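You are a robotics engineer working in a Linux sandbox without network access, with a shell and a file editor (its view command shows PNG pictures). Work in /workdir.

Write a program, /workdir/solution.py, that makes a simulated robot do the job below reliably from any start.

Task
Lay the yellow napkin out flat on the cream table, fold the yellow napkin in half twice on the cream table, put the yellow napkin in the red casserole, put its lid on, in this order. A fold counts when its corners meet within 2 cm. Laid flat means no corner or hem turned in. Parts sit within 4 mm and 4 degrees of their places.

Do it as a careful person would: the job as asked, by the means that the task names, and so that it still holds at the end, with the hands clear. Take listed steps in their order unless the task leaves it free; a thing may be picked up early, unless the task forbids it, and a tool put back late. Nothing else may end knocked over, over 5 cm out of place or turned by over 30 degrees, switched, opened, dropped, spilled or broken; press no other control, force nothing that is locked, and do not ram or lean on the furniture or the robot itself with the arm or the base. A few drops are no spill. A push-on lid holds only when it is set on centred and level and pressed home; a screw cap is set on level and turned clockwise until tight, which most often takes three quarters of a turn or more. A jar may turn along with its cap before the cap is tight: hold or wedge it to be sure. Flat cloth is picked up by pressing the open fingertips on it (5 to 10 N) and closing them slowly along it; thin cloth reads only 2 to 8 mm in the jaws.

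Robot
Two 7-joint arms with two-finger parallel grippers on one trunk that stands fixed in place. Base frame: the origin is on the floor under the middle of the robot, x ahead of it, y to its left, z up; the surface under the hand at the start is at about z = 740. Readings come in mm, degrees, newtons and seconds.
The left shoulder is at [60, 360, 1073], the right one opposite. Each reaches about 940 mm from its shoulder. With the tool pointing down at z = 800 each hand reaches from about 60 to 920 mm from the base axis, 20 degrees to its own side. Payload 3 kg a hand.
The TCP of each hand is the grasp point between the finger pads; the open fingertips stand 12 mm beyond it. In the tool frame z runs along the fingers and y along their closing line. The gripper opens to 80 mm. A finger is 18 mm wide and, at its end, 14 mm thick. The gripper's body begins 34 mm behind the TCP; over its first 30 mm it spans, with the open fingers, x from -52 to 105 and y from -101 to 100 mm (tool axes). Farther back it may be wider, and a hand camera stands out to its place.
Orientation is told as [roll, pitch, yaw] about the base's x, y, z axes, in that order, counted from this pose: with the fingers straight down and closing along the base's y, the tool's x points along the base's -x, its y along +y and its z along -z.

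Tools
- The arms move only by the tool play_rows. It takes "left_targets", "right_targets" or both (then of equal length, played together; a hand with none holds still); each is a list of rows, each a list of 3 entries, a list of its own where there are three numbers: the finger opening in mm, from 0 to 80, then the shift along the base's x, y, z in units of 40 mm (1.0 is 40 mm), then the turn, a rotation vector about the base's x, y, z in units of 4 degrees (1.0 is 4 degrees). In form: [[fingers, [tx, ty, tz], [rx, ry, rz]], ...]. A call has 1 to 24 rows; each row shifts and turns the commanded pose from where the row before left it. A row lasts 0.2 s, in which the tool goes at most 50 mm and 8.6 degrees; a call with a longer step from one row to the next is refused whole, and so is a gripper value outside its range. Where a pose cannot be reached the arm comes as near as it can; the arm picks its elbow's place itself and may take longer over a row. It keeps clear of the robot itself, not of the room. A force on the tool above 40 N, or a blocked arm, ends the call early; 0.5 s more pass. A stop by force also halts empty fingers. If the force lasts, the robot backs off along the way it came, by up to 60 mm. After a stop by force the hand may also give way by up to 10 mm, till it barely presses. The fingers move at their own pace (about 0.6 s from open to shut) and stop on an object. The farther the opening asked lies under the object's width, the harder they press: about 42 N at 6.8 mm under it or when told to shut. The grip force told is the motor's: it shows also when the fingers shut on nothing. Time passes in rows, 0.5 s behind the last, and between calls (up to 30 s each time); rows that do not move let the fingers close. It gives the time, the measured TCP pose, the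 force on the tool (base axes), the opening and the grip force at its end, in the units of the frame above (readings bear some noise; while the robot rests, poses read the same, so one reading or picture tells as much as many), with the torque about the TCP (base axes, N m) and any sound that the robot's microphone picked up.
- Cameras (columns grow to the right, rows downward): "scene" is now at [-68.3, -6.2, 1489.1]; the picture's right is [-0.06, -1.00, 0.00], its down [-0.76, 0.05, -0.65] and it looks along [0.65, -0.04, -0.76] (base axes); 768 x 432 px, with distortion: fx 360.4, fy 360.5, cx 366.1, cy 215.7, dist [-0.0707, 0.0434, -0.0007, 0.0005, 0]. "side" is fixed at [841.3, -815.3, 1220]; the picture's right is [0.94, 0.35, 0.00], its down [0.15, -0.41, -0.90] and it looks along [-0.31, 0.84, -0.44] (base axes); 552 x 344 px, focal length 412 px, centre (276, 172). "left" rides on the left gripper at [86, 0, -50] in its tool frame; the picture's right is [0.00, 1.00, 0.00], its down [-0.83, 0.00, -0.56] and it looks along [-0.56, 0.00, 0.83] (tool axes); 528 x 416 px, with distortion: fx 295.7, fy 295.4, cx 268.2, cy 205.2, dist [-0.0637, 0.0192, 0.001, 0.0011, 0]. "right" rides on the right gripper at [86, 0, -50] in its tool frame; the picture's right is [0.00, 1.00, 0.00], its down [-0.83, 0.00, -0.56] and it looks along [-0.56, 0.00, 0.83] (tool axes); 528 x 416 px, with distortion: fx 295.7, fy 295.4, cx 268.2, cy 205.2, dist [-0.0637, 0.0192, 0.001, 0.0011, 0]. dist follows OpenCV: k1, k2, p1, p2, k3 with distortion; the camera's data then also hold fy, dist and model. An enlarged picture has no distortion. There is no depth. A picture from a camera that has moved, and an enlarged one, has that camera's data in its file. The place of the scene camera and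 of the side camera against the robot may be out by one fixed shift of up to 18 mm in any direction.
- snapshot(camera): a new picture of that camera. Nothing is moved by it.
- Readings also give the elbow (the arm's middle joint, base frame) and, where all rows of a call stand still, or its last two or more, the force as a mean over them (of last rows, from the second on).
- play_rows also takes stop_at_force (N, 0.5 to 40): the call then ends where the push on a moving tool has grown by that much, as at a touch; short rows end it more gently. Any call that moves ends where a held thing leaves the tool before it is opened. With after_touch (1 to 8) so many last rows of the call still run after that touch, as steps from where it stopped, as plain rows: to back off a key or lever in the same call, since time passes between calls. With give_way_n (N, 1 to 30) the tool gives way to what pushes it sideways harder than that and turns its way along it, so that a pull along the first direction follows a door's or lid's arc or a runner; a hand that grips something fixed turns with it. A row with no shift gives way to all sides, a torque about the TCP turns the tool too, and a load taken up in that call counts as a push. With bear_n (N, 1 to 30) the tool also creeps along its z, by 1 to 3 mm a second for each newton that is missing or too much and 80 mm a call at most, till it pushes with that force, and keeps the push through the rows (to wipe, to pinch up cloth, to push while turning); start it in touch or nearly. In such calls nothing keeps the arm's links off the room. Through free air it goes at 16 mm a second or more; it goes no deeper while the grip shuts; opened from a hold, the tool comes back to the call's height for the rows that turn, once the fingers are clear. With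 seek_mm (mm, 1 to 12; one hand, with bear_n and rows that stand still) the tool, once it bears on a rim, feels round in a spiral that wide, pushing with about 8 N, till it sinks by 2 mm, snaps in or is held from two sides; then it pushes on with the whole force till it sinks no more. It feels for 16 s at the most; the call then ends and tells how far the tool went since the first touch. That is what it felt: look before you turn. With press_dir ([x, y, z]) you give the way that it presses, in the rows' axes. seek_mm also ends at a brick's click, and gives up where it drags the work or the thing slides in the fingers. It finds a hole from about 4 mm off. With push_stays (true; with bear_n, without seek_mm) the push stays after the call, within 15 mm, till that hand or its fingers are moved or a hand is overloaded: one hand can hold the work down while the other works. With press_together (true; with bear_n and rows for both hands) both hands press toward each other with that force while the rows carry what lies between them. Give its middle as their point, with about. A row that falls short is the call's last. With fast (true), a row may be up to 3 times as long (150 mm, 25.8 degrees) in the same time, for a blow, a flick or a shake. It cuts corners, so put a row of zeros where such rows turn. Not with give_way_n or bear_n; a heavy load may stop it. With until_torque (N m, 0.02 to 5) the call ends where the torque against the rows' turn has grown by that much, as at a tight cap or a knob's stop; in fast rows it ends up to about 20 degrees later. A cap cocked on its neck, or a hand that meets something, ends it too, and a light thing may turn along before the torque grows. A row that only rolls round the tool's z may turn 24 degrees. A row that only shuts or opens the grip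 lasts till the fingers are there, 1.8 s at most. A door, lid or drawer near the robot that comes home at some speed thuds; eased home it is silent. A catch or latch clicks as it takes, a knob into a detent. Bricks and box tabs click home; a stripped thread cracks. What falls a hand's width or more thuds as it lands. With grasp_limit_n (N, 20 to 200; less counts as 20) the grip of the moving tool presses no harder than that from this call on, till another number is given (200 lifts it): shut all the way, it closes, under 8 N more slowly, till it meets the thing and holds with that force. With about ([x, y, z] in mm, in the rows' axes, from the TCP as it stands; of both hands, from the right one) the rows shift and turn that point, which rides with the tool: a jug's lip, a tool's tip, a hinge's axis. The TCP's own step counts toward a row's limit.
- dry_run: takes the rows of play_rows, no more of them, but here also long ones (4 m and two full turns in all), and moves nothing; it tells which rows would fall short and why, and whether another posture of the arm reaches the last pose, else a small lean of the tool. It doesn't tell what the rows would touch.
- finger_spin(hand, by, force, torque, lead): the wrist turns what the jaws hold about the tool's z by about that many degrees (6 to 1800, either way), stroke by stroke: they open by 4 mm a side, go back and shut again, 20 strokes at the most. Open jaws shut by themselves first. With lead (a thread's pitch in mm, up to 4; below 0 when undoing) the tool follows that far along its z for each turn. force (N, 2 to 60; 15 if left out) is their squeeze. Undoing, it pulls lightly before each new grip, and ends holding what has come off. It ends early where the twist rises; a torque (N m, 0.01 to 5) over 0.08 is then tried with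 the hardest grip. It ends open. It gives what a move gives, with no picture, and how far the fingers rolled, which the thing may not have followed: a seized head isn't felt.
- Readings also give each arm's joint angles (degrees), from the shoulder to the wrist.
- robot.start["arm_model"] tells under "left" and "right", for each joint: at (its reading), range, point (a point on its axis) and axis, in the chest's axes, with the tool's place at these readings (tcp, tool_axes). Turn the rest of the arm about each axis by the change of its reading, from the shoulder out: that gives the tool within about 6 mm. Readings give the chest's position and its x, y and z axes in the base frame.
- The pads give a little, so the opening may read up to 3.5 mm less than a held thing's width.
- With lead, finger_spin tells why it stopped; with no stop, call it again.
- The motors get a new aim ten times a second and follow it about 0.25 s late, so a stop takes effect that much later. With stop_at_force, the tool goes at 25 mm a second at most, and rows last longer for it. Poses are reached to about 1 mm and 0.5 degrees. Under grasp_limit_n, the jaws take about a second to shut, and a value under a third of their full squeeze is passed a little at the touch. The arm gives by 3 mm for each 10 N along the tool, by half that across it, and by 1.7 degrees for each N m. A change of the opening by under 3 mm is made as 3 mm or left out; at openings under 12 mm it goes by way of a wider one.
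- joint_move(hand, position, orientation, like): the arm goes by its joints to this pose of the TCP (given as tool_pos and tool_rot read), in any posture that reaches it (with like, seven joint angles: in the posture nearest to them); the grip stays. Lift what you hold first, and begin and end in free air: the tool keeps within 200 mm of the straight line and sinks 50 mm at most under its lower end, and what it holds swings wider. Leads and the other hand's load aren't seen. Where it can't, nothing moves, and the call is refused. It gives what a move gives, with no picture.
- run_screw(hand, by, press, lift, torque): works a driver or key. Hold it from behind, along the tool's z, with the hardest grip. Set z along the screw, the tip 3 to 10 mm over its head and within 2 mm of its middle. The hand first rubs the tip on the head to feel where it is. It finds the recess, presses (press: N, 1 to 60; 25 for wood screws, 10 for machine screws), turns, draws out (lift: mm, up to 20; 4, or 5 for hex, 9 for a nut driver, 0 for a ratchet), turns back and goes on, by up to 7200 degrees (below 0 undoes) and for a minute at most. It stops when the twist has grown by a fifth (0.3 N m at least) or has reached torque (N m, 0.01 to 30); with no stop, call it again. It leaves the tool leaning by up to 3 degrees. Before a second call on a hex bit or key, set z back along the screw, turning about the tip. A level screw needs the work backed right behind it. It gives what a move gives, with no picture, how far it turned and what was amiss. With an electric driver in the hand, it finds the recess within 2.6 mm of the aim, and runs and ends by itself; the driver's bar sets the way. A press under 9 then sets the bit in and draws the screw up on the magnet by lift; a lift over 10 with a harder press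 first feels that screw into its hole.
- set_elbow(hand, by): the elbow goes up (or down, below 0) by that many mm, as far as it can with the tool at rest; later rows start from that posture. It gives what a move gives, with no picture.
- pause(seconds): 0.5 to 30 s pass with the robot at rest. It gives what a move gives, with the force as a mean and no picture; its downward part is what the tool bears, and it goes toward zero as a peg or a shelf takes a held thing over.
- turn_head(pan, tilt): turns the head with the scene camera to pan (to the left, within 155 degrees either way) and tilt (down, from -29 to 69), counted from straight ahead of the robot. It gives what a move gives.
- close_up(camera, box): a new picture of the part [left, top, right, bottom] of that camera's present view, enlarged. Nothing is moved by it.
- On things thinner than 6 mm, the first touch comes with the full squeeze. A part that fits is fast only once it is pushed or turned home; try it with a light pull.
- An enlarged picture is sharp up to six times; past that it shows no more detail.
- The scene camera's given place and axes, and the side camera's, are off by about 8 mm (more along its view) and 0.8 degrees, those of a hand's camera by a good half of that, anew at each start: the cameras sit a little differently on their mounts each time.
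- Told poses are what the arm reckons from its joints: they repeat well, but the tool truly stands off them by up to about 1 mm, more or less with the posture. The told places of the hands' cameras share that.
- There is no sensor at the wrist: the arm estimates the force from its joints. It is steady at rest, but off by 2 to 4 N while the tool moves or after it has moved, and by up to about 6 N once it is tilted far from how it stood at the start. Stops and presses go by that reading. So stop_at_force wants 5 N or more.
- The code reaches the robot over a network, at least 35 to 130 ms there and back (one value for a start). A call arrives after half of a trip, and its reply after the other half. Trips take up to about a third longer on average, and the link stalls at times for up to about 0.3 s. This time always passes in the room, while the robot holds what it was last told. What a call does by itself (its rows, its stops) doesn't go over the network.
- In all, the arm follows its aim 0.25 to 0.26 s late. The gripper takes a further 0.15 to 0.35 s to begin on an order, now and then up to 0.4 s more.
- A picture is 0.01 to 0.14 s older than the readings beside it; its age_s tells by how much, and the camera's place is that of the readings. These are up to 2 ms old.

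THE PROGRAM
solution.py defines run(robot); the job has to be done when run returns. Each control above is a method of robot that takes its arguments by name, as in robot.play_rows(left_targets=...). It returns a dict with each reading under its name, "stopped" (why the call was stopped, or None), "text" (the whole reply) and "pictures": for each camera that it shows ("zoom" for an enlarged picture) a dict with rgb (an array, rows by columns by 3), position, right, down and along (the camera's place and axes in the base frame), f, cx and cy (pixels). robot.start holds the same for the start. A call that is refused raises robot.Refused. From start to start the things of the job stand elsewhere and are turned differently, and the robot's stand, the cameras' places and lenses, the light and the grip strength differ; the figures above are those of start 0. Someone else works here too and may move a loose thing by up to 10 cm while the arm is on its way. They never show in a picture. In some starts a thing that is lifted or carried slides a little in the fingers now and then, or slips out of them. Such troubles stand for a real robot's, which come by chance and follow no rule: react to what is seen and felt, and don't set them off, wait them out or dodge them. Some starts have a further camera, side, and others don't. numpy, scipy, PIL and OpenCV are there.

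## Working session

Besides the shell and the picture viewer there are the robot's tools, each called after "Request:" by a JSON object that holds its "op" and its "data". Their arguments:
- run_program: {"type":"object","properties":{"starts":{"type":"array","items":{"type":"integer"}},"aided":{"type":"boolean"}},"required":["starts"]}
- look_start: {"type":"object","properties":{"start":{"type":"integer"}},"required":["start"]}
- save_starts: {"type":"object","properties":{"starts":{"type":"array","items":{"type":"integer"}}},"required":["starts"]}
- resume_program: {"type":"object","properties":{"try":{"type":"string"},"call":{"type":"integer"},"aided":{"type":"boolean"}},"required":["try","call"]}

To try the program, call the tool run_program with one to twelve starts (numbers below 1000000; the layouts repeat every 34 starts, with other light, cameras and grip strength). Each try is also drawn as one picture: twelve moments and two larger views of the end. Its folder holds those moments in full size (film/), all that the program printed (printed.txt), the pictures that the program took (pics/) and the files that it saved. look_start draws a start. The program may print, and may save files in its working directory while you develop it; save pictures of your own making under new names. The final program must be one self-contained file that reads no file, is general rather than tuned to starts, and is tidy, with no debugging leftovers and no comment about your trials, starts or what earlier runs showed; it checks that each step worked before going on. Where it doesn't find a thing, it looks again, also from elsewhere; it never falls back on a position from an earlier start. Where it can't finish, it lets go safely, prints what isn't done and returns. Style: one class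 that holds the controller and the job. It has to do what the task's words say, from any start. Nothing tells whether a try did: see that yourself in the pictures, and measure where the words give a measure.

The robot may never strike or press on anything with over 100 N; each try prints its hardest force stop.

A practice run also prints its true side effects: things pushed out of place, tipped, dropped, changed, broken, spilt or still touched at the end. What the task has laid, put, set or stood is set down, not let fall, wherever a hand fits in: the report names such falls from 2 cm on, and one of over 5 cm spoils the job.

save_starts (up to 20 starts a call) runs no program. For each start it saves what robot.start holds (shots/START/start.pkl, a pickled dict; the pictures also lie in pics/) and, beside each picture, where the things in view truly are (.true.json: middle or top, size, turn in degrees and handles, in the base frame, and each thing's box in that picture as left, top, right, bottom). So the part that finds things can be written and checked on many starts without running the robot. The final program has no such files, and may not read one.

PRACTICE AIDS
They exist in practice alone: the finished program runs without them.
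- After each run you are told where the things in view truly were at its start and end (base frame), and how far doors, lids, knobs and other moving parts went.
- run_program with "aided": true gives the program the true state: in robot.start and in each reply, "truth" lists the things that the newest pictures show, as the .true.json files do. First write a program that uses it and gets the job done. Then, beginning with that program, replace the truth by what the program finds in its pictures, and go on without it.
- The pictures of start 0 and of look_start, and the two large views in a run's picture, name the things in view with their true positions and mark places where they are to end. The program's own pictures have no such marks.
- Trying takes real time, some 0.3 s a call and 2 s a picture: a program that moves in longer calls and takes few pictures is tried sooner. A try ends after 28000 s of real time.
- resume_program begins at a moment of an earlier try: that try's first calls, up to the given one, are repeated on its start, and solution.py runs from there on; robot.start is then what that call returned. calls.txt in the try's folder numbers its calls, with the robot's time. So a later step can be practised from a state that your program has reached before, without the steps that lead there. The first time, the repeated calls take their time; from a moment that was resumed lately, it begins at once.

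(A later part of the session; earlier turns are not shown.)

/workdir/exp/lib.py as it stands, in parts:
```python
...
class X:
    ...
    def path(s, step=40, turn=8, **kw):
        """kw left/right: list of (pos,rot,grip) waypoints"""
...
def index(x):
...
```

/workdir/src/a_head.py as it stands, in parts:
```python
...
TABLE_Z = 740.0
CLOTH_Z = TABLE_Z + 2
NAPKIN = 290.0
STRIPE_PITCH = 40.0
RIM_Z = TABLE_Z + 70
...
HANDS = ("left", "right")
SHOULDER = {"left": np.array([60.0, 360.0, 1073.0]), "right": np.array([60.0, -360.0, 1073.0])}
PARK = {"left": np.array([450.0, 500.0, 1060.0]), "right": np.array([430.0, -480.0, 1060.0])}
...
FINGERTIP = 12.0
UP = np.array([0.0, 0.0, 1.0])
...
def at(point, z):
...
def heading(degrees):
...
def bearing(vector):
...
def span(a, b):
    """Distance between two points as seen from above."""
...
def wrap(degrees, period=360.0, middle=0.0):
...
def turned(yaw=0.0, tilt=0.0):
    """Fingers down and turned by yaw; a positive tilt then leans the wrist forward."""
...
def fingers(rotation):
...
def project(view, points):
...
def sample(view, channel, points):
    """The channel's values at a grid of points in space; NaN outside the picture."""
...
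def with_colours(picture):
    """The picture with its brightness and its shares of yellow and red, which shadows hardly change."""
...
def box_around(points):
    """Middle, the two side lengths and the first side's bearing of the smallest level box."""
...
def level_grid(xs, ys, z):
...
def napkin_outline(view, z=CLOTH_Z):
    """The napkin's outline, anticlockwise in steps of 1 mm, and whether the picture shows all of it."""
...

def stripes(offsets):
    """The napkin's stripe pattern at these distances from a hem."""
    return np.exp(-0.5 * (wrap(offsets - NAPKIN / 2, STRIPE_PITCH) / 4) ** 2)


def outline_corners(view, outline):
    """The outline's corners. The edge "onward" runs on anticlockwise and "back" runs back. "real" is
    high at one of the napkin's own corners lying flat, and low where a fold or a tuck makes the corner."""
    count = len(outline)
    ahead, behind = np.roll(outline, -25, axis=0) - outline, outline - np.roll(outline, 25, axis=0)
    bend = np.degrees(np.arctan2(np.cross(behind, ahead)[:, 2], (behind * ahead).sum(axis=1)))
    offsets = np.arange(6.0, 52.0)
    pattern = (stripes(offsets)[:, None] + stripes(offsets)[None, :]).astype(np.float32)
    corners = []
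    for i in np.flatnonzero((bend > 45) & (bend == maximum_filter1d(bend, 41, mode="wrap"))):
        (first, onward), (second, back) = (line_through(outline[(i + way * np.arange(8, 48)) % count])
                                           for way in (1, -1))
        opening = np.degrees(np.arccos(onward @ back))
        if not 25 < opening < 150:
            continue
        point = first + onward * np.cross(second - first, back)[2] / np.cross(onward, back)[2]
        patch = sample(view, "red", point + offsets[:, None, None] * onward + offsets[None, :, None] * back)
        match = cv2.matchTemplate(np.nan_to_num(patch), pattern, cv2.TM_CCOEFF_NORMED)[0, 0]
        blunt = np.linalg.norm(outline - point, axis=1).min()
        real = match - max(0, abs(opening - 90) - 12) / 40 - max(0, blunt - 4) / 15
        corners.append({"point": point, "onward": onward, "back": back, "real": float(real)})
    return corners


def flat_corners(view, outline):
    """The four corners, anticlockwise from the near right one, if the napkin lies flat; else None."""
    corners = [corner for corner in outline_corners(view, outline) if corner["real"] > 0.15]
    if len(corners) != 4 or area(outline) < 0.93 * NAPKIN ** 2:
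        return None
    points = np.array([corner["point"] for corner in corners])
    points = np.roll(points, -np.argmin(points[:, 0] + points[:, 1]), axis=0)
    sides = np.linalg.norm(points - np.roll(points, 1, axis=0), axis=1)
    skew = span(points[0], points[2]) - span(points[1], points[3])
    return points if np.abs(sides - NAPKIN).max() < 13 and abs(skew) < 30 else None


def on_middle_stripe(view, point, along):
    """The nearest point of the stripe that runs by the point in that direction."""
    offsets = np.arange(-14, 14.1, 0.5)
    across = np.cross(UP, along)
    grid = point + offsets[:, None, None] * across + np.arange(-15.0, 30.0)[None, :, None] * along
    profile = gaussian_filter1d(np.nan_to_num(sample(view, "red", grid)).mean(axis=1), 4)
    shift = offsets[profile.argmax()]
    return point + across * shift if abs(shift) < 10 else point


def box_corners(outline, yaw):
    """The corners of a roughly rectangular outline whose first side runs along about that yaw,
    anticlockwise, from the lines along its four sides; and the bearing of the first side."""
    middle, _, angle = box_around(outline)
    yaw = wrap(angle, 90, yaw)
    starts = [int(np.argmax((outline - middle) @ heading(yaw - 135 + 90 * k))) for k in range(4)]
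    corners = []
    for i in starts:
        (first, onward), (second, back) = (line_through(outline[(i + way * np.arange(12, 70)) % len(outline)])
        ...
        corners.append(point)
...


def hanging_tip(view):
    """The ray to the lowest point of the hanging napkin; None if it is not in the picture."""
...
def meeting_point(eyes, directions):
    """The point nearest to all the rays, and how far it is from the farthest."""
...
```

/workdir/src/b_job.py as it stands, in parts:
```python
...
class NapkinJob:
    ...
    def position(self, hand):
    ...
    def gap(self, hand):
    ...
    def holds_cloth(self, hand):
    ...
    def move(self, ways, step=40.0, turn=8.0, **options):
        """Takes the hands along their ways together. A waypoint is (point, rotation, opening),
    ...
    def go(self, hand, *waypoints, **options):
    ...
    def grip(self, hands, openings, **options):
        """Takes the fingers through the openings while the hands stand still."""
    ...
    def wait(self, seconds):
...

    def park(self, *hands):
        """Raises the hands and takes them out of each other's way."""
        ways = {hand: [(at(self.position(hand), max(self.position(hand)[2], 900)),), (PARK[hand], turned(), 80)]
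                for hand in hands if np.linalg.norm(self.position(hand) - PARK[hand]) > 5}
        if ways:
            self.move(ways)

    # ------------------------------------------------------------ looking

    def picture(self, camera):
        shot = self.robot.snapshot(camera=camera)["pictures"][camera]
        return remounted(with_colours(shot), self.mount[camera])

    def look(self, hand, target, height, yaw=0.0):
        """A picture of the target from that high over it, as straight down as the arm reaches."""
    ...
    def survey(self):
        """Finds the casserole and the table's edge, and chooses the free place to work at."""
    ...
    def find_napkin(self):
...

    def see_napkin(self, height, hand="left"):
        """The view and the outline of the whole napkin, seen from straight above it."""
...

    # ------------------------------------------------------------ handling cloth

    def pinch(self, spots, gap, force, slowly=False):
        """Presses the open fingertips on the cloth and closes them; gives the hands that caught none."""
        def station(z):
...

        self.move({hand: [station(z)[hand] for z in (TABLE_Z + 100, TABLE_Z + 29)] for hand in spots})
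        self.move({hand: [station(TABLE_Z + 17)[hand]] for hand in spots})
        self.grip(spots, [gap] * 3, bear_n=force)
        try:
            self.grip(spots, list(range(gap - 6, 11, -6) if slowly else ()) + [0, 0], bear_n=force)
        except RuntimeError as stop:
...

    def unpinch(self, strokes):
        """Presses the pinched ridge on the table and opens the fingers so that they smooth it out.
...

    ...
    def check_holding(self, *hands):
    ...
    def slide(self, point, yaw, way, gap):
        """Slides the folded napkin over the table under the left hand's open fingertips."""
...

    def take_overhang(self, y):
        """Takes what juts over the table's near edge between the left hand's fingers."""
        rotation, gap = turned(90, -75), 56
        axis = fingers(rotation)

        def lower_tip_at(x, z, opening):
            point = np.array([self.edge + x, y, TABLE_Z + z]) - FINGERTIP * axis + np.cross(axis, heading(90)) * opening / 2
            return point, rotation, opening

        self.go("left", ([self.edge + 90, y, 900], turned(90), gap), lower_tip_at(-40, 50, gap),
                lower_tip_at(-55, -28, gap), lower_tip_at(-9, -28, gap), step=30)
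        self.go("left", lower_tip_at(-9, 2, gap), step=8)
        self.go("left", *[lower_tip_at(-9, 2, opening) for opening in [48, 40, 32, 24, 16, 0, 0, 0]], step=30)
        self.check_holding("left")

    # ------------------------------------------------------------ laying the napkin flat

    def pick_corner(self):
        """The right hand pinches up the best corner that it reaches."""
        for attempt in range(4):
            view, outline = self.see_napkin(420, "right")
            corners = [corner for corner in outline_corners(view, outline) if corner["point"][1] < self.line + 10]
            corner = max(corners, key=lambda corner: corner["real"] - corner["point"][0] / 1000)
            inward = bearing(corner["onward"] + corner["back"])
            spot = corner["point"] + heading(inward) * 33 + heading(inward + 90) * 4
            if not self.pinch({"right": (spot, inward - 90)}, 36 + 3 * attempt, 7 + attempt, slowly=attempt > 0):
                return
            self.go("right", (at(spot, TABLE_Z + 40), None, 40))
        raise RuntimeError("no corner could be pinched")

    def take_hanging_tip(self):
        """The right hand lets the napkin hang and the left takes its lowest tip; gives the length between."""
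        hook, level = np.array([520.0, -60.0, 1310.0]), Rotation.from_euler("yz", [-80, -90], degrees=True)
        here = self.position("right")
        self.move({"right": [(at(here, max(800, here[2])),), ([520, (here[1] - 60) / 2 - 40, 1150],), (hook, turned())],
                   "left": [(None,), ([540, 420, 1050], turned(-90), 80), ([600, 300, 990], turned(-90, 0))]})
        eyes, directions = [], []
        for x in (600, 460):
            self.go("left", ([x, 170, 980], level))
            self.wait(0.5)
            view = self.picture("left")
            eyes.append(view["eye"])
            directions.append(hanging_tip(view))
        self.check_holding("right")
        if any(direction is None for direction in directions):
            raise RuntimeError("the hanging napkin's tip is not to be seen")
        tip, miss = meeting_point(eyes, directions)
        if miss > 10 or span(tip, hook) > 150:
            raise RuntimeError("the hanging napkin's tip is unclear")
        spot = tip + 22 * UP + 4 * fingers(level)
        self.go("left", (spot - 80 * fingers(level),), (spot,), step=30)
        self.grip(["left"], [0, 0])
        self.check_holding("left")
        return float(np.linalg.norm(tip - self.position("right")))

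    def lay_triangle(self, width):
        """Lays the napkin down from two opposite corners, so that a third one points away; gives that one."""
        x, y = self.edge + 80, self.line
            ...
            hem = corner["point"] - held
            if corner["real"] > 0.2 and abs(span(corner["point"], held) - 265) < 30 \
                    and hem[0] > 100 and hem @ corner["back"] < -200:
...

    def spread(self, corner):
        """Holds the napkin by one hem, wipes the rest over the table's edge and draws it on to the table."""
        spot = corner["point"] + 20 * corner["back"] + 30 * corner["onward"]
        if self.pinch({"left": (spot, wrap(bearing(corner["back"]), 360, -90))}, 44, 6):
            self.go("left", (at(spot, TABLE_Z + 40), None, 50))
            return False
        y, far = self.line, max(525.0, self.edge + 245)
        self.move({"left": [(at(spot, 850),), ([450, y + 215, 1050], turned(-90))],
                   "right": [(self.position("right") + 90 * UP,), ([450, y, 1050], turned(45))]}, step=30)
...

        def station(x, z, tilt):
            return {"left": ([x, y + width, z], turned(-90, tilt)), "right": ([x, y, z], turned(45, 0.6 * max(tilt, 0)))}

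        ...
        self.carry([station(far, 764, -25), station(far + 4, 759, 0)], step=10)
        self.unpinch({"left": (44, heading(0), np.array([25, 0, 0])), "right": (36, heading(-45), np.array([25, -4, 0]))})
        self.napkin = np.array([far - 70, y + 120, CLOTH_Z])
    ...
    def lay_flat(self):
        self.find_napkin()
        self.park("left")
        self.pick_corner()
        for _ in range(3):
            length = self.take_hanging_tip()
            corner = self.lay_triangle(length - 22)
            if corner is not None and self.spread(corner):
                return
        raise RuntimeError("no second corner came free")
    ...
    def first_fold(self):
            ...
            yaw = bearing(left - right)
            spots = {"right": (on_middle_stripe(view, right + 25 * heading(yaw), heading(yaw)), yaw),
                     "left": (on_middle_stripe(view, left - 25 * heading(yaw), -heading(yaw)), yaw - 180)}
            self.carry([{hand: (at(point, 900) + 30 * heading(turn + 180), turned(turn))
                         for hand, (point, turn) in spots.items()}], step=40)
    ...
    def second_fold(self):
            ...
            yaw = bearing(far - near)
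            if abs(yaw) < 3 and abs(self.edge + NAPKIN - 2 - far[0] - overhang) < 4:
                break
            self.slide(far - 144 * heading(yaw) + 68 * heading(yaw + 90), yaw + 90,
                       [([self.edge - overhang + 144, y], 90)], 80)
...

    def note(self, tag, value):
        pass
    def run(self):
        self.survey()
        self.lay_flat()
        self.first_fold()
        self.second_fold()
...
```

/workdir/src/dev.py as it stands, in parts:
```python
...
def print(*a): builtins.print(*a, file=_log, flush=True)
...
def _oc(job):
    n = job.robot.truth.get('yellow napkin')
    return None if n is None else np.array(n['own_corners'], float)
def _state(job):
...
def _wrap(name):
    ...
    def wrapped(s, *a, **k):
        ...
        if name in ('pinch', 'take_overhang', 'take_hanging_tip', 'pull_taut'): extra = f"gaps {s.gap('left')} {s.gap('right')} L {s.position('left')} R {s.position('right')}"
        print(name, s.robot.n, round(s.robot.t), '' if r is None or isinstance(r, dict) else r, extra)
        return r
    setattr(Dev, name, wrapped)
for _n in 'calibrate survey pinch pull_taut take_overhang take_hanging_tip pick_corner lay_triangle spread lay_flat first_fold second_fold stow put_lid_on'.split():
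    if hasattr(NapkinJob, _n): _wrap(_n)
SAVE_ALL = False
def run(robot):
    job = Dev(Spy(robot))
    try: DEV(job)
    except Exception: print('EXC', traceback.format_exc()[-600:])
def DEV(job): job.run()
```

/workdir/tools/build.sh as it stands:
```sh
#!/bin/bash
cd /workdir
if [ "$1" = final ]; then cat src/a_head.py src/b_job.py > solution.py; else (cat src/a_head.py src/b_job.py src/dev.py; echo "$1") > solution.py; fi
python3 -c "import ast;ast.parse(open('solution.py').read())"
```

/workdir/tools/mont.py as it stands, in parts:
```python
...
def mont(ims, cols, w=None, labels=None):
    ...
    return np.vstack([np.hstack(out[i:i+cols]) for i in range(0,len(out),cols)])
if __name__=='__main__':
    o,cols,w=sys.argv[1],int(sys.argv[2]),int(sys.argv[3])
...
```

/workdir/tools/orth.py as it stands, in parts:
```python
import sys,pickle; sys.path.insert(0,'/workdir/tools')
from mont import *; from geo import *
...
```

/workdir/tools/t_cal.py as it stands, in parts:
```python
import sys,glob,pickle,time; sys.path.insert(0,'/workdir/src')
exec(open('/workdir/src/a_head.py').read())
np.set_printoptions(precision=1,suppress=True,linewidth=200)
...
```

```bash
cd /workdir; cat > tools/lg.sh <<'EOF'
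#!/bin/bash
# lg.sh RUN "exclude pattern" width
for d in $(ls -d /workdir/runs/$1_* | sort -V); do echo == ${d##*_}; grep -vE "^(  File|    |Traceback|Runtime|EXC|$)|${2:-^zzz}" $d/log.txt | cut -c1-${3:-150}; done
EOF
chmod +x tools/lg.sh; tools/lg.sh 071 "pic .*(hanging|search)|^(pick_corner|lay_flat|spread|calibrate)" 135 | head -120
```

```text
== start101
survey 21 36  pot [414.5 -18.9 810. ] 0.0 true [415.0, -20.0, 748.0] edge 253.5 mount 
  pic 12 call 25 pick_corner open 0.53 top 767 pair 183 all 402 oc [[597, -300, 741], [506, -407, 742], [671, -223, 749], [853, -204, 7
pinch 30 47 [] gaps 80.1 2.2 L [ 450.9  499.2 1060.1] R [ 531.9 -387.3  765.2]
take_hanging_tip 39 62 377.3560712181137 gaps 1.7 2.2 L [514.7 -50.  955.1] R [ 519.5  -60.4 1310.7]
  pic 15 call 44 lay_triangle open 0.76 top 770 pair 208 all 379 oc [[353, 471, 741], [345, 263, 741], [528, 445, 741], [311, 640, 741]
lay_triangle 44 78  
pinch 49 87 ['left'] gaps 0.0 2.2 L [495.3 451.  765.4] R [334.6 275.1 764. ]
take_hanging_tip 59 104 382.1553807026516 gaps 1.7 2.2 L [504.1 -42.3 950.9] R [ 519.2  -60.  1310.8]
  pic 18 call 64 lay_triangle open 0.7 top 770 pair 201 all 372 oc [[390, 459, 741], [345, 263, 741], [527, 454, 741], [302, 632, 756]]
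lay_triangle 64 118  
pinch 69 128 ['left'] gaps 0.0 2.2 L [488.7 458.1 766. ] R [334.5 274.7 763.4]
take_hanging_tip 79 143 368.75828405180886 gaps 1.7 2.2 L [512.8 -69.6 963. ] R [ 520.2  -60.4 1310.3]
  pic 21 call 84 lay_triangle open 0.75 top 771 pair 212 all 377 oc [[349, 475, 741], [346, 263, 741], [531, 448, 741], [313, 638, 749]
lay_triangle 84 159  
pinch 89 169 [] gaps 2.0 2.2 L [493.7 451.9 765.3] R [335.  275.6 763.9]
SHORT 90 ached as far as the arm can: row 5 (row 5: the arm would meet the other arm; short by 12.0 mm and 2.0 degrees) [ -99.  -19.   
FAIL spread 90 170 RuntimeError('a pose was out of reach')
== start102
survey 21 31  pot [413.8 -18.9 810. ] 0.1 true [415.0, -20.0, 748.0] edge 252.5 mount 
  pic 12 call 25 pick_corner open 0.53 top 768 pair 187 all 404 oc [[530, -298, 741], [427, -397, 742], [607, -229, 748], [794, -228, 7
pinch 30 44 [] gaps 80.1 1.8 L [ 450.8  500.2 1060.4] R [ 454.  -378.7  766.6]
take_hanging_tip 39 59 377.60407679384326 gaps 1.8 1.8 L [517.4 -50.6 954.2] R [ 519.8  -61.1 1310.3]
  pic 15 call 44 lay_triangle open 0.77 top 767 pair 221 all 378 oc [[332, 484, 741], [345, 263, 741], [531, 440, 741], [320, 640, 741]
lay_triangle 44 73  
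pinch 49 82 ['left'] gaps 0.0 1.8 L [497.5 446.6 765.4] R [332.6 275.6 763.8]
take_hanging_tip 59 102 383.0197092583924 gaps 2.1 1.8 L [508.3 -37.4 949.6] R [ 519.9  -59.8 1310. ]
  pic 18 call 64 lay_triangle open 0.63 top 767 pair 231 all 374 oc [[433, 443, 741], [346, 264, 741], [525, 451, 741], [307, 636, 745]
lay_triangle 64 116  
pinch 69 125 [] gaps 1.8 1.8 L [489.4 456.4 764.7] R [333.5 276.  764.4]
pull_taut 72 131 239.40676682165855 gaps 1.8 1.8 L [ 450.5  516.  1051.2] R [ 448.7  276.6 1051. ]
  pic 19 call 84 first_fold open 0.94 top 757 pair 291 all 411 oc [[316, 292, 741], [606, 255, 741], [615, 503, 742], [355, 580, 742]]
FAIL first_fold 84 156 RuntimeError('the napkin does not lie flat')
== start103
survey 21 35  pot [463.8  30.3 810. ] -0.1 true [465.0, 30.0, 748.0] edge 303.5 mount 
  pic 12 call 25 pick_corner open 0.53 top 766 pair 181 all 403 oc [[598, -236, 741], [480, -309, 743], [695, -187, 748], [873, -221, 7
pinch 30 52 [] gaps 80.0 2.2 L [ 450.1  501.4 1059.2] R [ 508.5 -298.8  764.4]
take_hanging_tip 39 68 386.1425486490768 gaps 1.8 2.2 L [519.7 -38.5 947.1] R [ 519.9  -60.5 1310.5]
  pic 15 call 44 lay_triangle open 0.72 top 770 pair 222 all 387 oc [[434, 484, 741], [389, 267, 741], [578, 459, 741], [362, 653, 741]
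lay_triangle 44 82  
pinch 49 95 [] gaps 2.1 2.2 L [543.7 463.9 764.5] R [384.7 275.4 763.8]
pull_taut 52 101 252.40388269596804 gaps 2.1 2.2 L [ 451.4  529.  1050.8] R [ 450.   276.6 1050.7]
  pic 16 call 63 first_fold open 1.0 top 746 pair 290 all 417 oc [[317, 275, 741], [606, 253, 741], [625, 542, 741], [329, 565, 741]]
pinch 69 140 [] gaps 2.0 2.2 L [479.9 526.9 764.8] R [465.9 286.3 764.7]
pull_taut 72 145 248.20652690854035 gaps 2.0 2.2 L [454.6 524.8 934.1] R [452.8 276.6 935.2]
first_fold 75 158  
  pic 17 call 77 second_fold open 0.52 top 755 pair 7 all 295 oc [[370, 254, 744], [364, 257, 741], [366, 546, 741], [363, 549, 741]]
  note strip [[364, 251], [511, 254], [512, 560], [366, 550]] [147. 306. 146. 298.]
  pic 18 call 85 second_fold open 0.5 top 750 pair 9 all 289 oc [[563, 619, 745], [560, 613, 741], [283, 614, 721], [275, 612, 725]]
  note turned [[279, 617], [565, 615], [561, 762], [296, 761]] [286. 146. 265. 145.]
  pic 19 call 91 second_fold open 0.48 top 751 pair 8 all 279 oc [[557, 617, 745], [555, 612, 741], [286, 611, 710], [280, 607, 714]]
  note turned [[291, 612], [560, 613], [553, 759], [293, 757]] [269. 146. 261. 145.]
FAIL take_overhang 95 197 RuntimeError('the left hand does not hold the napkin')
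== start104
survey 21 32  pot [414.2 -19.6 810. ] -0.1 true [415.0, -20.0, 748.0] edge 252.5 mount 
  pic 12 call 25 pick_corner open 0.54 top 766 pair 182 all 404 oc [[609, -296, 741], [518, -405, 743], [688, -223, 748], [869, -205, 7
pinch 30 44 [] gaps 80.1 2.1 L [ 450.4  500.1 1060. ] R [ 541.5 -385.9  764.5]
take_hanging_tip 39 60 390.98555261378925 gaps 1.8 2.1 L [524.  -61.5 941.3] R [ 519.9  -60.6 1310.7]
  pic 15 call 44 lay_triangle open 0.73 top 772 pair 221 all 389 oc [[382, 481, 741], [336, 265, 742], [527, 459, 741], [308, 653, 741]
lay_triangle 44 74  
pinch 49 83 ['left'] gaps 0.0 2.1 L [493.5 465.5 765.9] R [333.  275.6 764. ]
take_hanging_tip 59 103 397.8736460033605 gaps 2.1 2.1 L [503.3 -35.9 934.7] R [ 519.9  -59.7 1310.4]
  pic 18 call 64 lay_triangle open 0.57 top 768 pair 240 all 374 oc [[469, 448, 741], [337, 264, 742], [527, 465, 741], [322, 638, 741]
lay_triangle 64 117  
pinch 69 131 [] gaps 1.8 2.1 L [489.4 470.2 765.3] R [333.4 274.2 764. ]
pull_taut 72 137 254.60567550626206 gaps 1.8 2.1 L [ 450.2  531.1 1049.6] R [ 448.5  276.5 1050.3]
  pic 19 call 84 first_fold open 0.98 top 757 pair 290 all 414 oc [[290, 280, 742], [583, 249, 741], [600, 529, 757], [320, 568, 755]]
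pinch 90 178 [] gaps 2.1 2.1 L [463.1 528.8 766.2] R [439.9 286.9 763.9]
pull_taut 93 183 251.1134604118226 gaps 2.1 2.1 L [403.9 528.3 933.4] R [401.3 277.2 935.7]
first_fold 96 196  
  pic 20 call 98 second_fold open 0.51 top 755 pair 15 all 294 oc [[318, 253, 748], [310, 258, 741], [314, 544, 741], [319, 547, 755]]
  note strip [[309, 250], [459, 253], [462, 562], [316, 552]] [150. 309. 146. 302.]
  pic 21 call 106 second_fold open 0.52 top 756 pair 21 all 294 oc [[522, 573, 749], [519, 566, 741], [232, 613, 735], [231, 617, 756]]
  note turned [[225, 616], [524, 567], [541, 713], [237, 763]] [303. 147. 308. 148.]
  pic 22 call 112 second_fold open 0.51 top 752 pair 28 all 293 oc [[512, 600, 749], [510, 593, 741], [237, 613, 719], [219, 614, 741]]
  note turned [[217, 615], [515, 594], [520, 743], [241, 760]] [299. 149. 280. 147.]
  pic 23 call 118 second_fold open 0.47 top 751 pair 17 all 282 oc [[504, 612, 749], [502, 605, 741], [241, 611, 705], [225, 615, 710]]
  note turned [[242, 612], [507, 606], [506, 755], [243, 760]] [265. 149. 263. 148.]
FAIL take_overhang 122 249 RuntimeError('the left hand does not hold the napkin')
== start105
survey 21 32  pot [414.4 -69.9 810. ] 0.2 true [415.0, -70.0, 748.0] edge 254.0 mount 
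  pic 12 call 25 pick_corner open 0.53 top 764 pair 178 all 401 oc [[512, -321, 741], [416, -415, 743], [607, -257, 753], [785, -259, 7
pinch 30 45 ['right'] gaps 80.0 0.0 L [ 450.4  500.1 1059.9] R [ 442.2 -399.8  765.4]
  pic 13 call 33 pick_corner open 0.52 top 764 pair 178 all 400 oc [[512, -321, 741], [417, -416, 741], [607, -257, 753], [785, -259, 7
pinch 38 60 [] gaps 80.0 1.9 L [ 450.1  500.5 1059.8] R [ 445.2 -399.6  765.2]
take_hanging_tip 47 76 374.1697331539038 gaps 1.9 1.9 L [524.6 -81.8 958.3] R [ 519.6  -60.4 1310.7]
  pic 16 call 52 lay_triangle open 0.73 top 772 pair 204 all 377 oc [[374, 463, 741], [346, 261, 741], [527, 443, 741], [308, 636, 741]
lay_triangle 52 89  
pinch 57 102 ['left'] gaps 0.0 1.9 L [495.5 449.3 765.6] R [334.3 274.6 764.4]
take_hanging_tip 67 118 367.2741289973581 gaps 1.9 1.9 L [515.8 -51.9 965.3] R [ 520.4  -60.2 1310.6]
  pic 19 call 72 lay_triangle open 0.75 top 772 pair 214 all 380 oc [[347, 476, 741], [346, 262, 741], [529, 445, 741], [310, 640, 741]
lay_triangle 72 132  
pinch 77 141 [] gaps 1.6 1.9 L [492.7 452.4 766. ] R [334.1 275.9 764.2]
pull_taut 80 148 240.5016839857884 gaps 1.6 1.9 L [ 449.7  516.7 1049.9] R [ 448.8  276.2 1050.4]
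  pic 20 call 92 first_fold open 0.96 top 757 pair 292 all 408 oc [[306, 260, 741], [597, 239, 741], [597, 485, 741], [335, 552, 741]]
FAIL first_fold 92 173 RuntimeError('the napkin does not lie flat')
== start106
survey 21 34  pot [414.6 -19.9 810. ] -0.1 true [415.0, -20.0, 748.0] edge 253.5 mount 
  pic 12 call 25 pick_corner open 0.53 top 766 pair 182 all 401 oc [[603, -281, 741], [506, -381, 743], [699, -228, 743], [880, -236, 7
pinch 30 48 [] gaps 80.1 1.9 L [ 450.1  500.2 1060.6] R [ 532.1 -364.2  765.9]
take_hanging_tip 39 64 391.7366469808156 gaps 1.9 1.9 L [577.7 -84.9 944.7] R [ 519.8  -61.  1310.1]
  pic 15 call 44 lay_triangle open 0.57 top 784 pair 225 all 371 oc [[533, 466, 741], [361, 260, 747], [392, 483, 741], [358, 631, 744]
lay_triangle 44 80  
take_hanging_tip 53 97 376.4121137922895 gaps 1.9 1.9 L [569.7 -45.2 960. ] R [ 519.2  -58.4 1310.6]
  pic 18 call 58 lay_triangle open 0.65 top 771 pair 214 all 389 oc [[548, 454, 741], [361, 258, 747], [413, 466, 741], [333, 646, 759]
lay_triangle 58 114  
take_hanging_tip 67 130 386.2424420832112 gaps 1.9 1.7 L [576.5 -59.2 951.2] R [ 518.9  -59.6 1310.5]
  pic 21 call 72 lay_triangle open 0.56 top 787 pair 222 all 375 oc [[530, 461, 741], [362, 257, 752], [376, 478, 741], [335, 631, 760]
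lay_triangle 72 145  
FAIL lay_flat 72 145 RuntimeError('no second corner came free')
```

```bash
cd /workdir; cat > tools/pv.py <<'EOF'
# pv.py out cols half files... : calibrated top views with outline, corners and truth
import sys,glob,pickle; sys.path.insert(0,'/workdir/tools')
exec(open('/workdir/src/a_head.py').read())
from mont import mont
np.set_printoptions(precision=1,suppress=True,linewidth=200)
def load(f):
    p,t=pickle.load(open(f,'rb')); return with_colours(p),{x['name']:x for x in t}
def topview(f,half=230,n=400,raw=False):
    v,t=load(f); o,w=napkin_outline(v)
    if raw or o is None: return np.ascontiguousarray(v['rgb'][...,::-1])
    c=box_around(o)[0]; g=np.linspace(half,-half,n); uv=project(v,level_grid(c[0]+g,c[1]+g,742.)).astype(np.float32)
    im=cv2.remap(np.ascontiguousarray(v['rgb'][...,::-1]),uv[...,0],uv[...,1],cv2.INTER_CUBIC)
    P=lambda q:(int((half-(q[1]-c[1]))*n/2/half),int((half-(q[0]-c[0]))*n/2/half))
    for q in o[::9]: cv2.circle(im,P(q),0,(0,255,0),1)
    for k in outline_corners(v,o): cv2.putText(im,'%.2f'%k['real'],(P(k['point'])[0]-15,P(k['point'])[1]+16),0,0.45,(0,0,0),1)
    for i,q in enumerate(t.get('yellow napkin',{}).get('own_corners',[])): cv2.circle(im,P(q),3,(255,0,0),1); cv2.putText(im,str(i),P(q),0,0.5,(255,0,0),1)
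    return im
if __name__=='__main__':
    fs=sys.argv[3:]; cols=int(sys.argv[1]); half=float(sys.argv[2])
    cv2.imwrite('/workdir/view/m0.png',mont([topview(f,half,raw=half==0) for f in fs],cols,min(400,1800//cols),[f.split('/')[-2].replace('start','')+' '+f.split('/')[-1][:11] for f in fs]))
EOF
python3 tools/pv.py 4 230 runs/071_start106/v15* runs/071_start106/v18* runs/071_start102/v15* runs/071_start102/v18* runs/071_start102/v19* runs/071_start105/v20* runs/071_start104/v19* runs/071_start103/v16*; grep -h SHORT runs/071_start101/log.txt; for d in runs/062_* runs/063_*; do grep -m3 "^closed" $d/log.txt | awk '{printf "%s:%s ",$2,$(NF-1)}'; echo -n "| "; done
```

```text
SHORT 90 ached as far as the arm can: row 5 (row 5: the arm would meet the other arm; short by 12.0 mm and 2.0 degrees) [ -99.  -19.   90.  148.   32.   37. -155.] [56. 39. 11. 89. -9. 53. 61.]
r:2.1 l:0.0 l:2.1 | r:2.0 l:2.0 | r:2.2 l:2.2 | r:2.0 l:2.1 | r:1.9 l:0.0 l:2.2 | r:2.0 l:2.0 | r:2.2 l:2.2 | r:2.0 l:2.2 | r:2.1 l:5.6 | r:2.1 l:2.1 | r:2.2 l:2.2 | r:2.1 l:2.1 | r:2.1 l:0.0 l:4.6 | r:2.0 l:2.1 r:2.0 | r:1.9 l:2.2 r:1.9 | r:2.0 l:2.0 r:2.0 | r:2.2 l:2.2 r:2.2 | r:2.0 l:2.2 r:2.0 | 
```

View /workdir/view/m0.png

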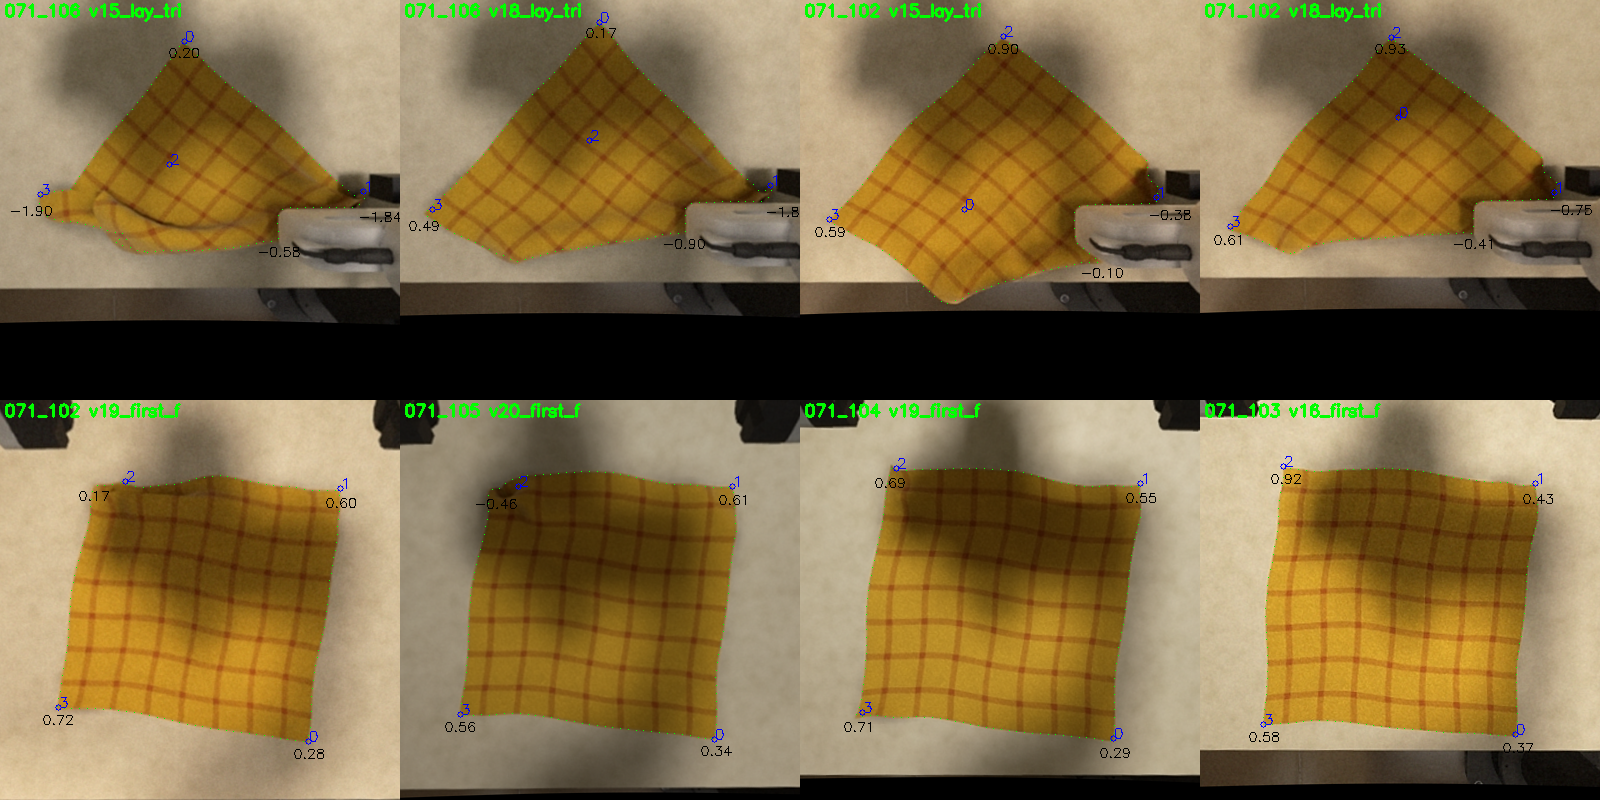

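```bash
cd /workdir; python3 - <<'EOF'
import sys; sys.path.insert(0,'tools')
from pv import *
from scipy.signal import find_peaks
for f in ['runs/071_start103/v16_first_fold_left.pkl','runs/071_start104/v19_first_fold_left.pkl']:
    v,t=load(f); o,w=napkin_outline(v); P=flat_corners(v,o); oc=np.array(t['yellow napkin']['own_corners']); print((P-oc)[:,:2].ravel())
    for a,b,c,d in ((0,1,3,2),(0,3,1,2)):
        s=np.linspace(0,1,581); prof=0
        for w in (.42,.44,.56,.58,.85,.87):
            A=P[a]*(1-w)+P[c]*w; B=P[b]*(1-w)+P[d]*w; L=span(A,B); g=np.arange(-15,L+15,.5); pts=(A+(B-A)/L*g[:,None])[:,None]
            r=gaussian_filter1d(sample(v,'red',pts)[:,0],3); y=sample(v,'yellow',pts)[:,0]; ins=g[y>.17]; pk=g[find_peaks(r,prominence=.03)[0]]
            if w in (.44,.85): print(a,b,round(ins[-1]-ins[0]),(pk-ins[0]).round(), round(ins[-1]-pk[pk<ins[-1]-5][-1]))
EOF
```

```text
[-2.7 -1.5 -5.5 -2.3 -1.5 -1.8 -1.6  0.8]
0 1 296 [ 30.  70. 110. 149. 189. 230. 270.] 26
0 1 288 [ 30.  70. 110. 150. 190. 228. 266.] 23
0 3 296 [ 32.  70. 110. 149. 189. 230. 270.] 26
0 3 296 [ 32.  72. 110. 151. 191. 231. 272.] 24
[-3.4 -1.3 -3.5 -0.7 -3.   7.7 -3.4  4.7]
0 1 295 [ 31.  71. 110. 150. 190. 231. 269.] 26
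0 1 286 [ 31.  70. 110. 150. 190. 228. 264.] 23
0 3 294 [ 32.  70. 108. 147. 188. 228. 270.] 25
0 3 292 [ 30.  70. 110. 150. 190. 229. 266.] 26
```

```bash
cd /workdir; python3 - <<'EOF'
s=open('src/a_head.py').read()
s=s.replace('''    offsets = np.arange(6.0, 52.0)
    pattern = (stripes(offsets)[:, None] + stripes(offsets)[None, :]).astype(np.float32)
''','''    offsets = np.arange(5.0, 58.0)
    stripe = np.exp(-0.5 * ((offsets[4:-4] - FIRST_STRIPE) / 4) ** 2)
    pattern = (stripe[:, None] + stripe[None, :]).astype(np.float32)
''').replace("cv2.TM_CCOEFF_NORMED)[0, 0]","cv2.TM_CCOEFF_NORMED).max()").replace("STRIPE_PITCH = 40.0","FIRST_STRIPE = 27.0")
a=s.index("def stripes("); b=s.index("def outline_corners"); s=s[:a]+s[b:]
a=s.index("def on_middle_stripe("); b=s.index("def box_corners"); s=s[:a]+s[b:]
open('src/a_head.py','w').write(s)
s=open('src/b_job.py').read()
s=s.replace('''            spots = {"right": (on_middle_stripe(view, right + 25 * heading(yaw), heading(yaw)), yaw),
                     "left": (on_middle_stripe(view, left - 25 * heading(yaw), -heading(yaw)), yaw - 180)}
''','''            spots = {"right": (right + 25 * heading(yaw), yaw), "left": (left - 25 * heading(yaw), yaw - 180)}
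''')
open('src/b_job.py','w').write(s)
EOF
python3 - <<'EOF'
import sys; sys.path.insert(0,'/workdir/tools')
from pv import *
for d in sorted(glob.glob('runs/071_*')):
  for pat in ('pick_corner','lay_tri','first_fold'):
    for f in sorted(glob.glob(d+f'/v*{pat}*.pkl'))[:2]:
        v,t=load(f); o,w=napkin_outline(v); oc=np.array(t['yellow napkin']['own_corners']); out=[]; other=[]
        for c in outline_corners(v,o):
            i=np.argmin(np.linalg.norm(oc-c['point'],axis=1)); e=c['point']-oc[i]
            if np.linalg.norm(e)<10: out.append(f"{i}:{e[0]:.0f},{e[1]:.0f} r{c['real']:.2f}")
            else: other.append(round(c['real'],2))
        print(d[-3:],pat[:4],' | '.join(out),max(other,default=''))
EOF
```

```text
101 pick 1:1,-2 r0.84 | 3:5,5 r0.47 -0.12
101 lay_ 2:-0,1 r0.92 | 3:-1,3 r0.84 0.4
101 lay_ 2:-3,0 r0.94 0.88
102 pick 1:0,-1 r0.85 | 3:4,6 r0.67 -0.09
102 lay_ 1:-6,-7 r-0.29 | 2:-1,1 r0.90 | 3:-1,0 r0.88 0.07
102 lay_ 2:-0,2 r0.94 | 3:-2,2 r0.81 -0.22
102 firs 0:-2,-0 r0.94 | 1:-3,-0 r0.93 | 3:-2,1 r0.95 0.57
103 pick 1:-2,-2 r0.86 | 3:4,4 r0.35 -0.18
103 lay_ 2:-1,0 r0.91 | 3:-1,2 r0.86 0.17
103 firs 0:-3,-1 r0.94 | 1:-6,-2 r0.84 | 2:-1,-2 r0.95 | 3:-2,1 r0.95 
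104 pick 1:-1,-3 r0.84 | 3:2,1 r0.57 -0.06
104 lay_ 2:0,2 r0.92 | 3:-2,3 r0.93 0.16
104 lay_ 2:-3,1 r0.94 | 3:1,5 r-0.10 -0.7
104 firs 0:-3,-1 r0.94 | 1:-3,-1 r0.91 0.93
105 pick 1:-0,-4 r0.74 0.13
105 pick 1:1,-3 r0.75 0.08
105 lay_ 1:-4,-7 r-0.57 | 2:1,1 r0.89 | 3:-2,2 r0.83 0.24
105 lay_ 1:-3,-7 r-0.55 | 2:-3,2 r0.94 | 3:-1,2 r0.86 0.38
105 firs 0:-1,-2 r0.94 | 1:-3,-1 r0.84 | 3:-2,1 r0.94 -0.27
106 pick 1:-1,-1 r0.85 0.07
106 lay_ 0:0,0 r0.92 -0.35
106 lay_ 0:1,-1 r0.91 0.86
```

```bash
cd /workdir; python3 - <<'EOF'
s=open('src/a_head.py').read()
s=s.replace('if corner["real"] > 0.15]','if corner["real"] > REAL]').replace("FIRST_STRIPE = 27.0","FIRST_STRIPE = 27.0\nREAL = 0.6")
open('src/a_head.py','w').write(s)
s=open('src/b_job.py').read()
def rep(a,b,new):
    global s
    i=s.index(a); j=s.index(b,i); s=s[:i]+new+s[j:]
rep("    def park(","    # ------------------------------------------------------------ looking",'''    def park(self, *hands):
        """Raises the hands, takes them out of each other's way and sets their elbows upright."""
        ways = {hand: [(at(self.position(hand), max(self.position(hand)[2], 900)),), (PARK[hand], turned(), 80)]
                for hand in hands if np.linalg.norm(self.position(hand) - PARK[hand]) > 5}
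        if ways:
            self.move(ways)
        for hand in ways:
            sideways = heading(bearing(PARK[hand] - SHOULDER[hand]) + 90)
            if abs((self.reading[hand + "_elbow"] - SHOULDER[hand]) @ sideways) > 70:
                self.reading = self.robot.set_elbow(hand=hand, by=150)

''')
rep("    def see_napkin(","    # ------------------------------------------------------------ handling",'''    def see_napkin(self, height):
        """The view and the outline of the whole napkin, seen from straight above it."""
        for _ in range(4):
            hand, other = HANDS if self.napkin[1] > self.pot[1] else HANDS[::-1]
            self.park(other)
            view = self.look(hand, self.napkin, height)
            outline, whole = napkin_outline(view)
            if outline is None:
                self.find_napkin()
                continue
            aimed, self.napkin = self.napkin, box_around(outline)[0]
            if whole and span(aimed, self.napkin) < 0.2 * height:
                return view, outline
            height = min(height + (0 if whole else 40), 480)
        raise RuntimeError("the napkin is not in view")

''')
s=s.replace("def pinch(self, spots, gap, force, slowly=False):","def pinch(self, spots, gap, force):").replace("list(range(gap - 6, 11, -6) if slowly else ()) + [0, 0]","list(range(gap - 6, 11, -6)) + [0, 0]")
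s=s.replace(", slowly=attempt > 0","")
s=s.replace('''        self.move({hand: [station(z)[hand] for z in (TABLE_Z + 100, TABLE_Z + 29)] for hand in spots})
''','''        over = min(TABLE_Z + 100, max(TABLE_Z + 40, *(self.position(hand)[2] for hand in spots)))
        self.move({hand: [station(z)[hand] for z in (over, TABLE_Z + 29)] for hand in spots})
''')
s=s.replace('''    def unpinch(self''','''    def pinch_up(self, hand, point, yaw, gap):
        """Pinches the cloth at the point with one hand, a little wider and harder after a miss."""
        for attempt in range(2):
            if not self.pinch({hand: (point, yaw)}, gap + 6 * attempt, 7 + 2 * attempt):
                return True
            self.go(hand, (at(point, TABLE_Z + 40), None, gap))
        return False

    def unpinch(self''')
rep("    def take_overhang(","    # ------------------------------------------------------------ laying",'''    def take_overhang(self, y):
        """Lifts what hangs over the table's near edge on the left hand's lower finger and grips it."""
        rotation = turned(90, -75)
        axis = fingers(rotation)

        def lower_tip_at(x, z, opening=80):
            tip = np.array([self.edge + x, y, TABLE_Z + z])
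            return tip - FINGERTIP * axis + np.cross(axis, heading(90)) * opening / 2, rotation, opening

        self.go("left", ([self.edge + 90, y, 900], turned(90), 80), lower_tip_at(-45, 40),
                lower_tip_at(-60, -50), lower_tip_at(-9, -50), step=30)
        self.go("left", lower_tip_at(-9, -20), lower_tip_at(-9, 2, 56), step=8)
        self.go("left", *[lower_tip_at(-9, 2, opening) for opening in [48, 40, 32, 24, 16, 0, 0, 0]], step=30)
        self.check_holding("left")

    def lay_down(self, hand, yaw):
        """Draws the hanging napkin on to the free table toward the robot and lets go of it there."""
        here, x = self.position(hand), self.edge + 70
        self.go(hand, (at(here, max(here[2], 1000)),), ([450, (here[1] + self.line) / 2, 1220], turned(yaw)),
                ([x + 260, self.line, 1160],), ([x + 250, self.line, 1060],), ([x + 150, self.line, 900],),
                ([x + 30, self.line, 785],), ([x, self.line, TABLE_Z + 24],), step=30)
        self.go(hand, (None, None, 30), (None,), ([x - 15, self.line, TABLE_Z + 70],), step=15)
        self.napkin = np.array([x + 130, self.line, CLOTH_Z])

''')
rep("    def pick_corner(","    def lay_triangle(",'''    def pick_corner(self):
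        """The right hand pinches up one of the napkin's corners; the left fetches it if it lies too far."""
        for _ in range(5):
            view, outline = self.see_napkin(420)
            choices = []
            for corner in outline_corners(view, outline):
                inward = wrap(bearing(corner["onward"] + corner["back"]), 360, 75)
                spot = corner["point"] + heading(inward) * 33 + heading(inward + 90) * 4
                hand = "right" if spot[1] < self.line + 35 and -25 < inward < 200 else "left"
                merit = 2 * (corner["real"] > REAL) + (hand == "right") + corner["real"] / 4 - spot[0] / 1000
                if spot[0] > self.edge + 20 and span(spot, self.pot) > 150:
                    choices.append((merit, hand, spot, inward - 90 if hand == "right" else wrap(inward - 90, 360, -30)))
            if not choices:
                raise RuntimeError("the napkin shows no corner to take")
            _, hand, spot, yaw = max(choices, key=lambda choice: choice[0])
            self.park("left" if hand == "right" else "right")
            if self.pinch_up(hand, spot, yaw, 36):
                if hand == "right":
                    return
                self.lay_down("left", -90)
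        raise RuntimeError("no corner could be pinched")

    def take_hanging_tip(self):
        """The right hand lets the napkin hang and the left takes its lowest tip; gives the length between."""
        hook, level = np.array([520.0, -60.0, 1310.0]), Rotation.from_euler("yz", [-80, -90], degrees=True)
        self.park("left")
        here = self.position("right")
        self.move({"right": [(at(here, max(800, here[2])),), ([520, here[1] * 0.7, 1150],), (hook, turned())],
                   "left": [(None,), ([540, 420, 1050], turned(-90), 80), ([600, 260, 990], level)]})
        for _ in range(3):
            eyes, directions = [], []
            for x in (600, 470):
                self.go("left", ([x, 170, 980], level, 80))
                self.wait(0.5)
                view = self.picture("left")
                eyes.append(view["eye"])
                directions.append(hanging_tip(view))
            self.check_holding("right")
            if any(direction is None for direction in directions):
                continue
            tip, miss = meeting_point(eyes, directions)
            if miss > 8 or span(tip, hook) > 150 or tip[2] > hook[2] - 180:
                continue
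            spot = tip + 22 * UP + 4 * fingers(level)
            self.go("left", (spot - 80 * fingers(level),), (spot,), step=30)
            self.grip(["left"], [0, 0])
            if self.holds_cloth("left"):
                return float(np.linalg.norm(tip - self.position("right")))
            self.go("left", (None, None, 80), (spot - 120 * fingers(level),))
        raise RuntimeError("the hanging napkin's tip could not be taken")

''')
s=s.replace('if corner["real"] > 0.2 and','if corner["real"] > REAL and')
s=s.replace('''        spot = corner["point"] + 20 * corner["back"] + 30 * corner["onward"]
        if self.pinch({"left": (spot, wrap(bearing(corner["back"]), 360, -90))}, 44, 6):
            self.go("left", (at(spot, TABLE_Z + 40), None, 50))
            return False
''','''        V = self.V
        spot = corner["point"] + V["a"] * corner["back"] + V["b"] * corner["onward"]
        if not self.pinch_up("left", spot, wrap(bearing(corner["back"]) + V["yaw"], 360, -90), V["gap"]):
            return False
''').replace("[450, y + 215, 1050], turned(-90))]","[450, y + 215, 1050], turned(-90 + V['yaw']))]").replace('''return {"left": ([x, y + width, z], turned(-90, tilt)), "right": ([x, y, z], turned(45''','''return {"left": ([x, y + width, z], turned(-90 + V['yaw'], tilt * V['t'])), "right": ([x, y, z], turned(45''').replace('''"left": (44, heading(0), np.array([25, 0, 0]))''','''"left": (V["gap"], heading(V["yaw"]), np.array([25, V["py"], 0]))''')
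s=s.replace('''        self.find_napkin()
        self.park("left")
        self.pick_corner()
        for _ in range(3):
            length = self.take_hanging_tip()
''','''        self.pick_corner()
        for _ in range(3):
            length = self.take_hanging_tip()
            if length < 350:
                raise RuntimeError("the napkin does not hang open")
''').replace('''        self.survey()
        self.lay_flat()''','''        self.survey()
        self.find_napkin()
        self.lay_flat()''').replace("self.edge + NAPKIN - 2 - far[0]","self.edge + NAPKIN - far[0]").replace("self.slide(far - 144 * heading(yaw)","self.slide(far - 146 * heading(yaw)")
s=s.replace('''    def note(self''','''    V = dict(a=20, b=30, yaw=0, gap=44, t=1, py=0)

    def note(self''')
open('src/b_job.py','w').write(s)
s=open('src/dev.py').read()
s=s.replace("        print(name, s.robot.n,","        if name in JOINTS: extra += f\" q {np.round(s.reading['left_joint angles']).astype(int).tolist()} {np.round(s.reading['right_joint angles']).astype(int).tolist()}\"\n        if name == 'survey': print('STATE', repr(dict(mount={k: v.round(3).tolist() for k, v in s.mount.items()}, pot=s.pot.round(2).tolist(), pot_yaw=round(float(s.pot_yaw), 2), edge=float(s.edge), line=float(s.line))))\n        print(name, s.robot.n,")
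s=s.replace("SAVE_ALL = False","""SAVE_ALL = False
JOINTS = ('take_hanging_tip', 'spread', 'first_fold', 'second_fold', 'stow')
def restore(job, st):
    job.mount = {k: np.array(v) for k, v in st['mount'].items()}; job.pot = np.array(st['pot']); job.pot_yaw = st['pot_yaw']; job.edge = st['edge']; job.line = st['line']
    if 'left_tool_pos' not in job.reading: job.wait(0.5)
    for h in HANDS: job.opening[h] = 0.0 if job.reading[h + '_grasp_force'] > 5 else min(80.0, float(round(job.gap(h))))
    print('STATE', st)""")
s=s.replace("'calibrate survey pinch","'calibrate survey lay_down let_go pinch")
open('src/dev.py','w').write(s)
EOF
tools/build.sh '
VS=[dict(a=20,b=30,yaw=0,gap=44,t=1,py=0),dict(a=23,b=23,yaw=45,gap=36,t=.6,py=4)]
def DEV(job):
    job.survey(); job.find_napkin()
    job.go("left",([job.edge-40,640,860],turned(),0),([job.edge-30,640,738],)); job.wait(1); job.go("left",([job.edge+10,640,738],),step=2,stop_at_force=6); print("EDGE",job.position("left")[0]+9-job.edge,job.position("left")[0]+9,job.reading["left_force"]); job.go("left",([job.edge-40,640,738],),([job.edge-40,640,900],))
    k0=int(job.pot[1]//50)
    for k in range(4):
        job.V=VS[(k+k0)%2]; job.lay_flat(); v,o=job.see_napkin(400); print("RESULT",(k+k0)%2,flat_corners(v,o) is not None,job.k,_state(job)[:22],[round(c["real"],2) for c in outline_corners(v,o)])
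'
```

```text
(no output)
```

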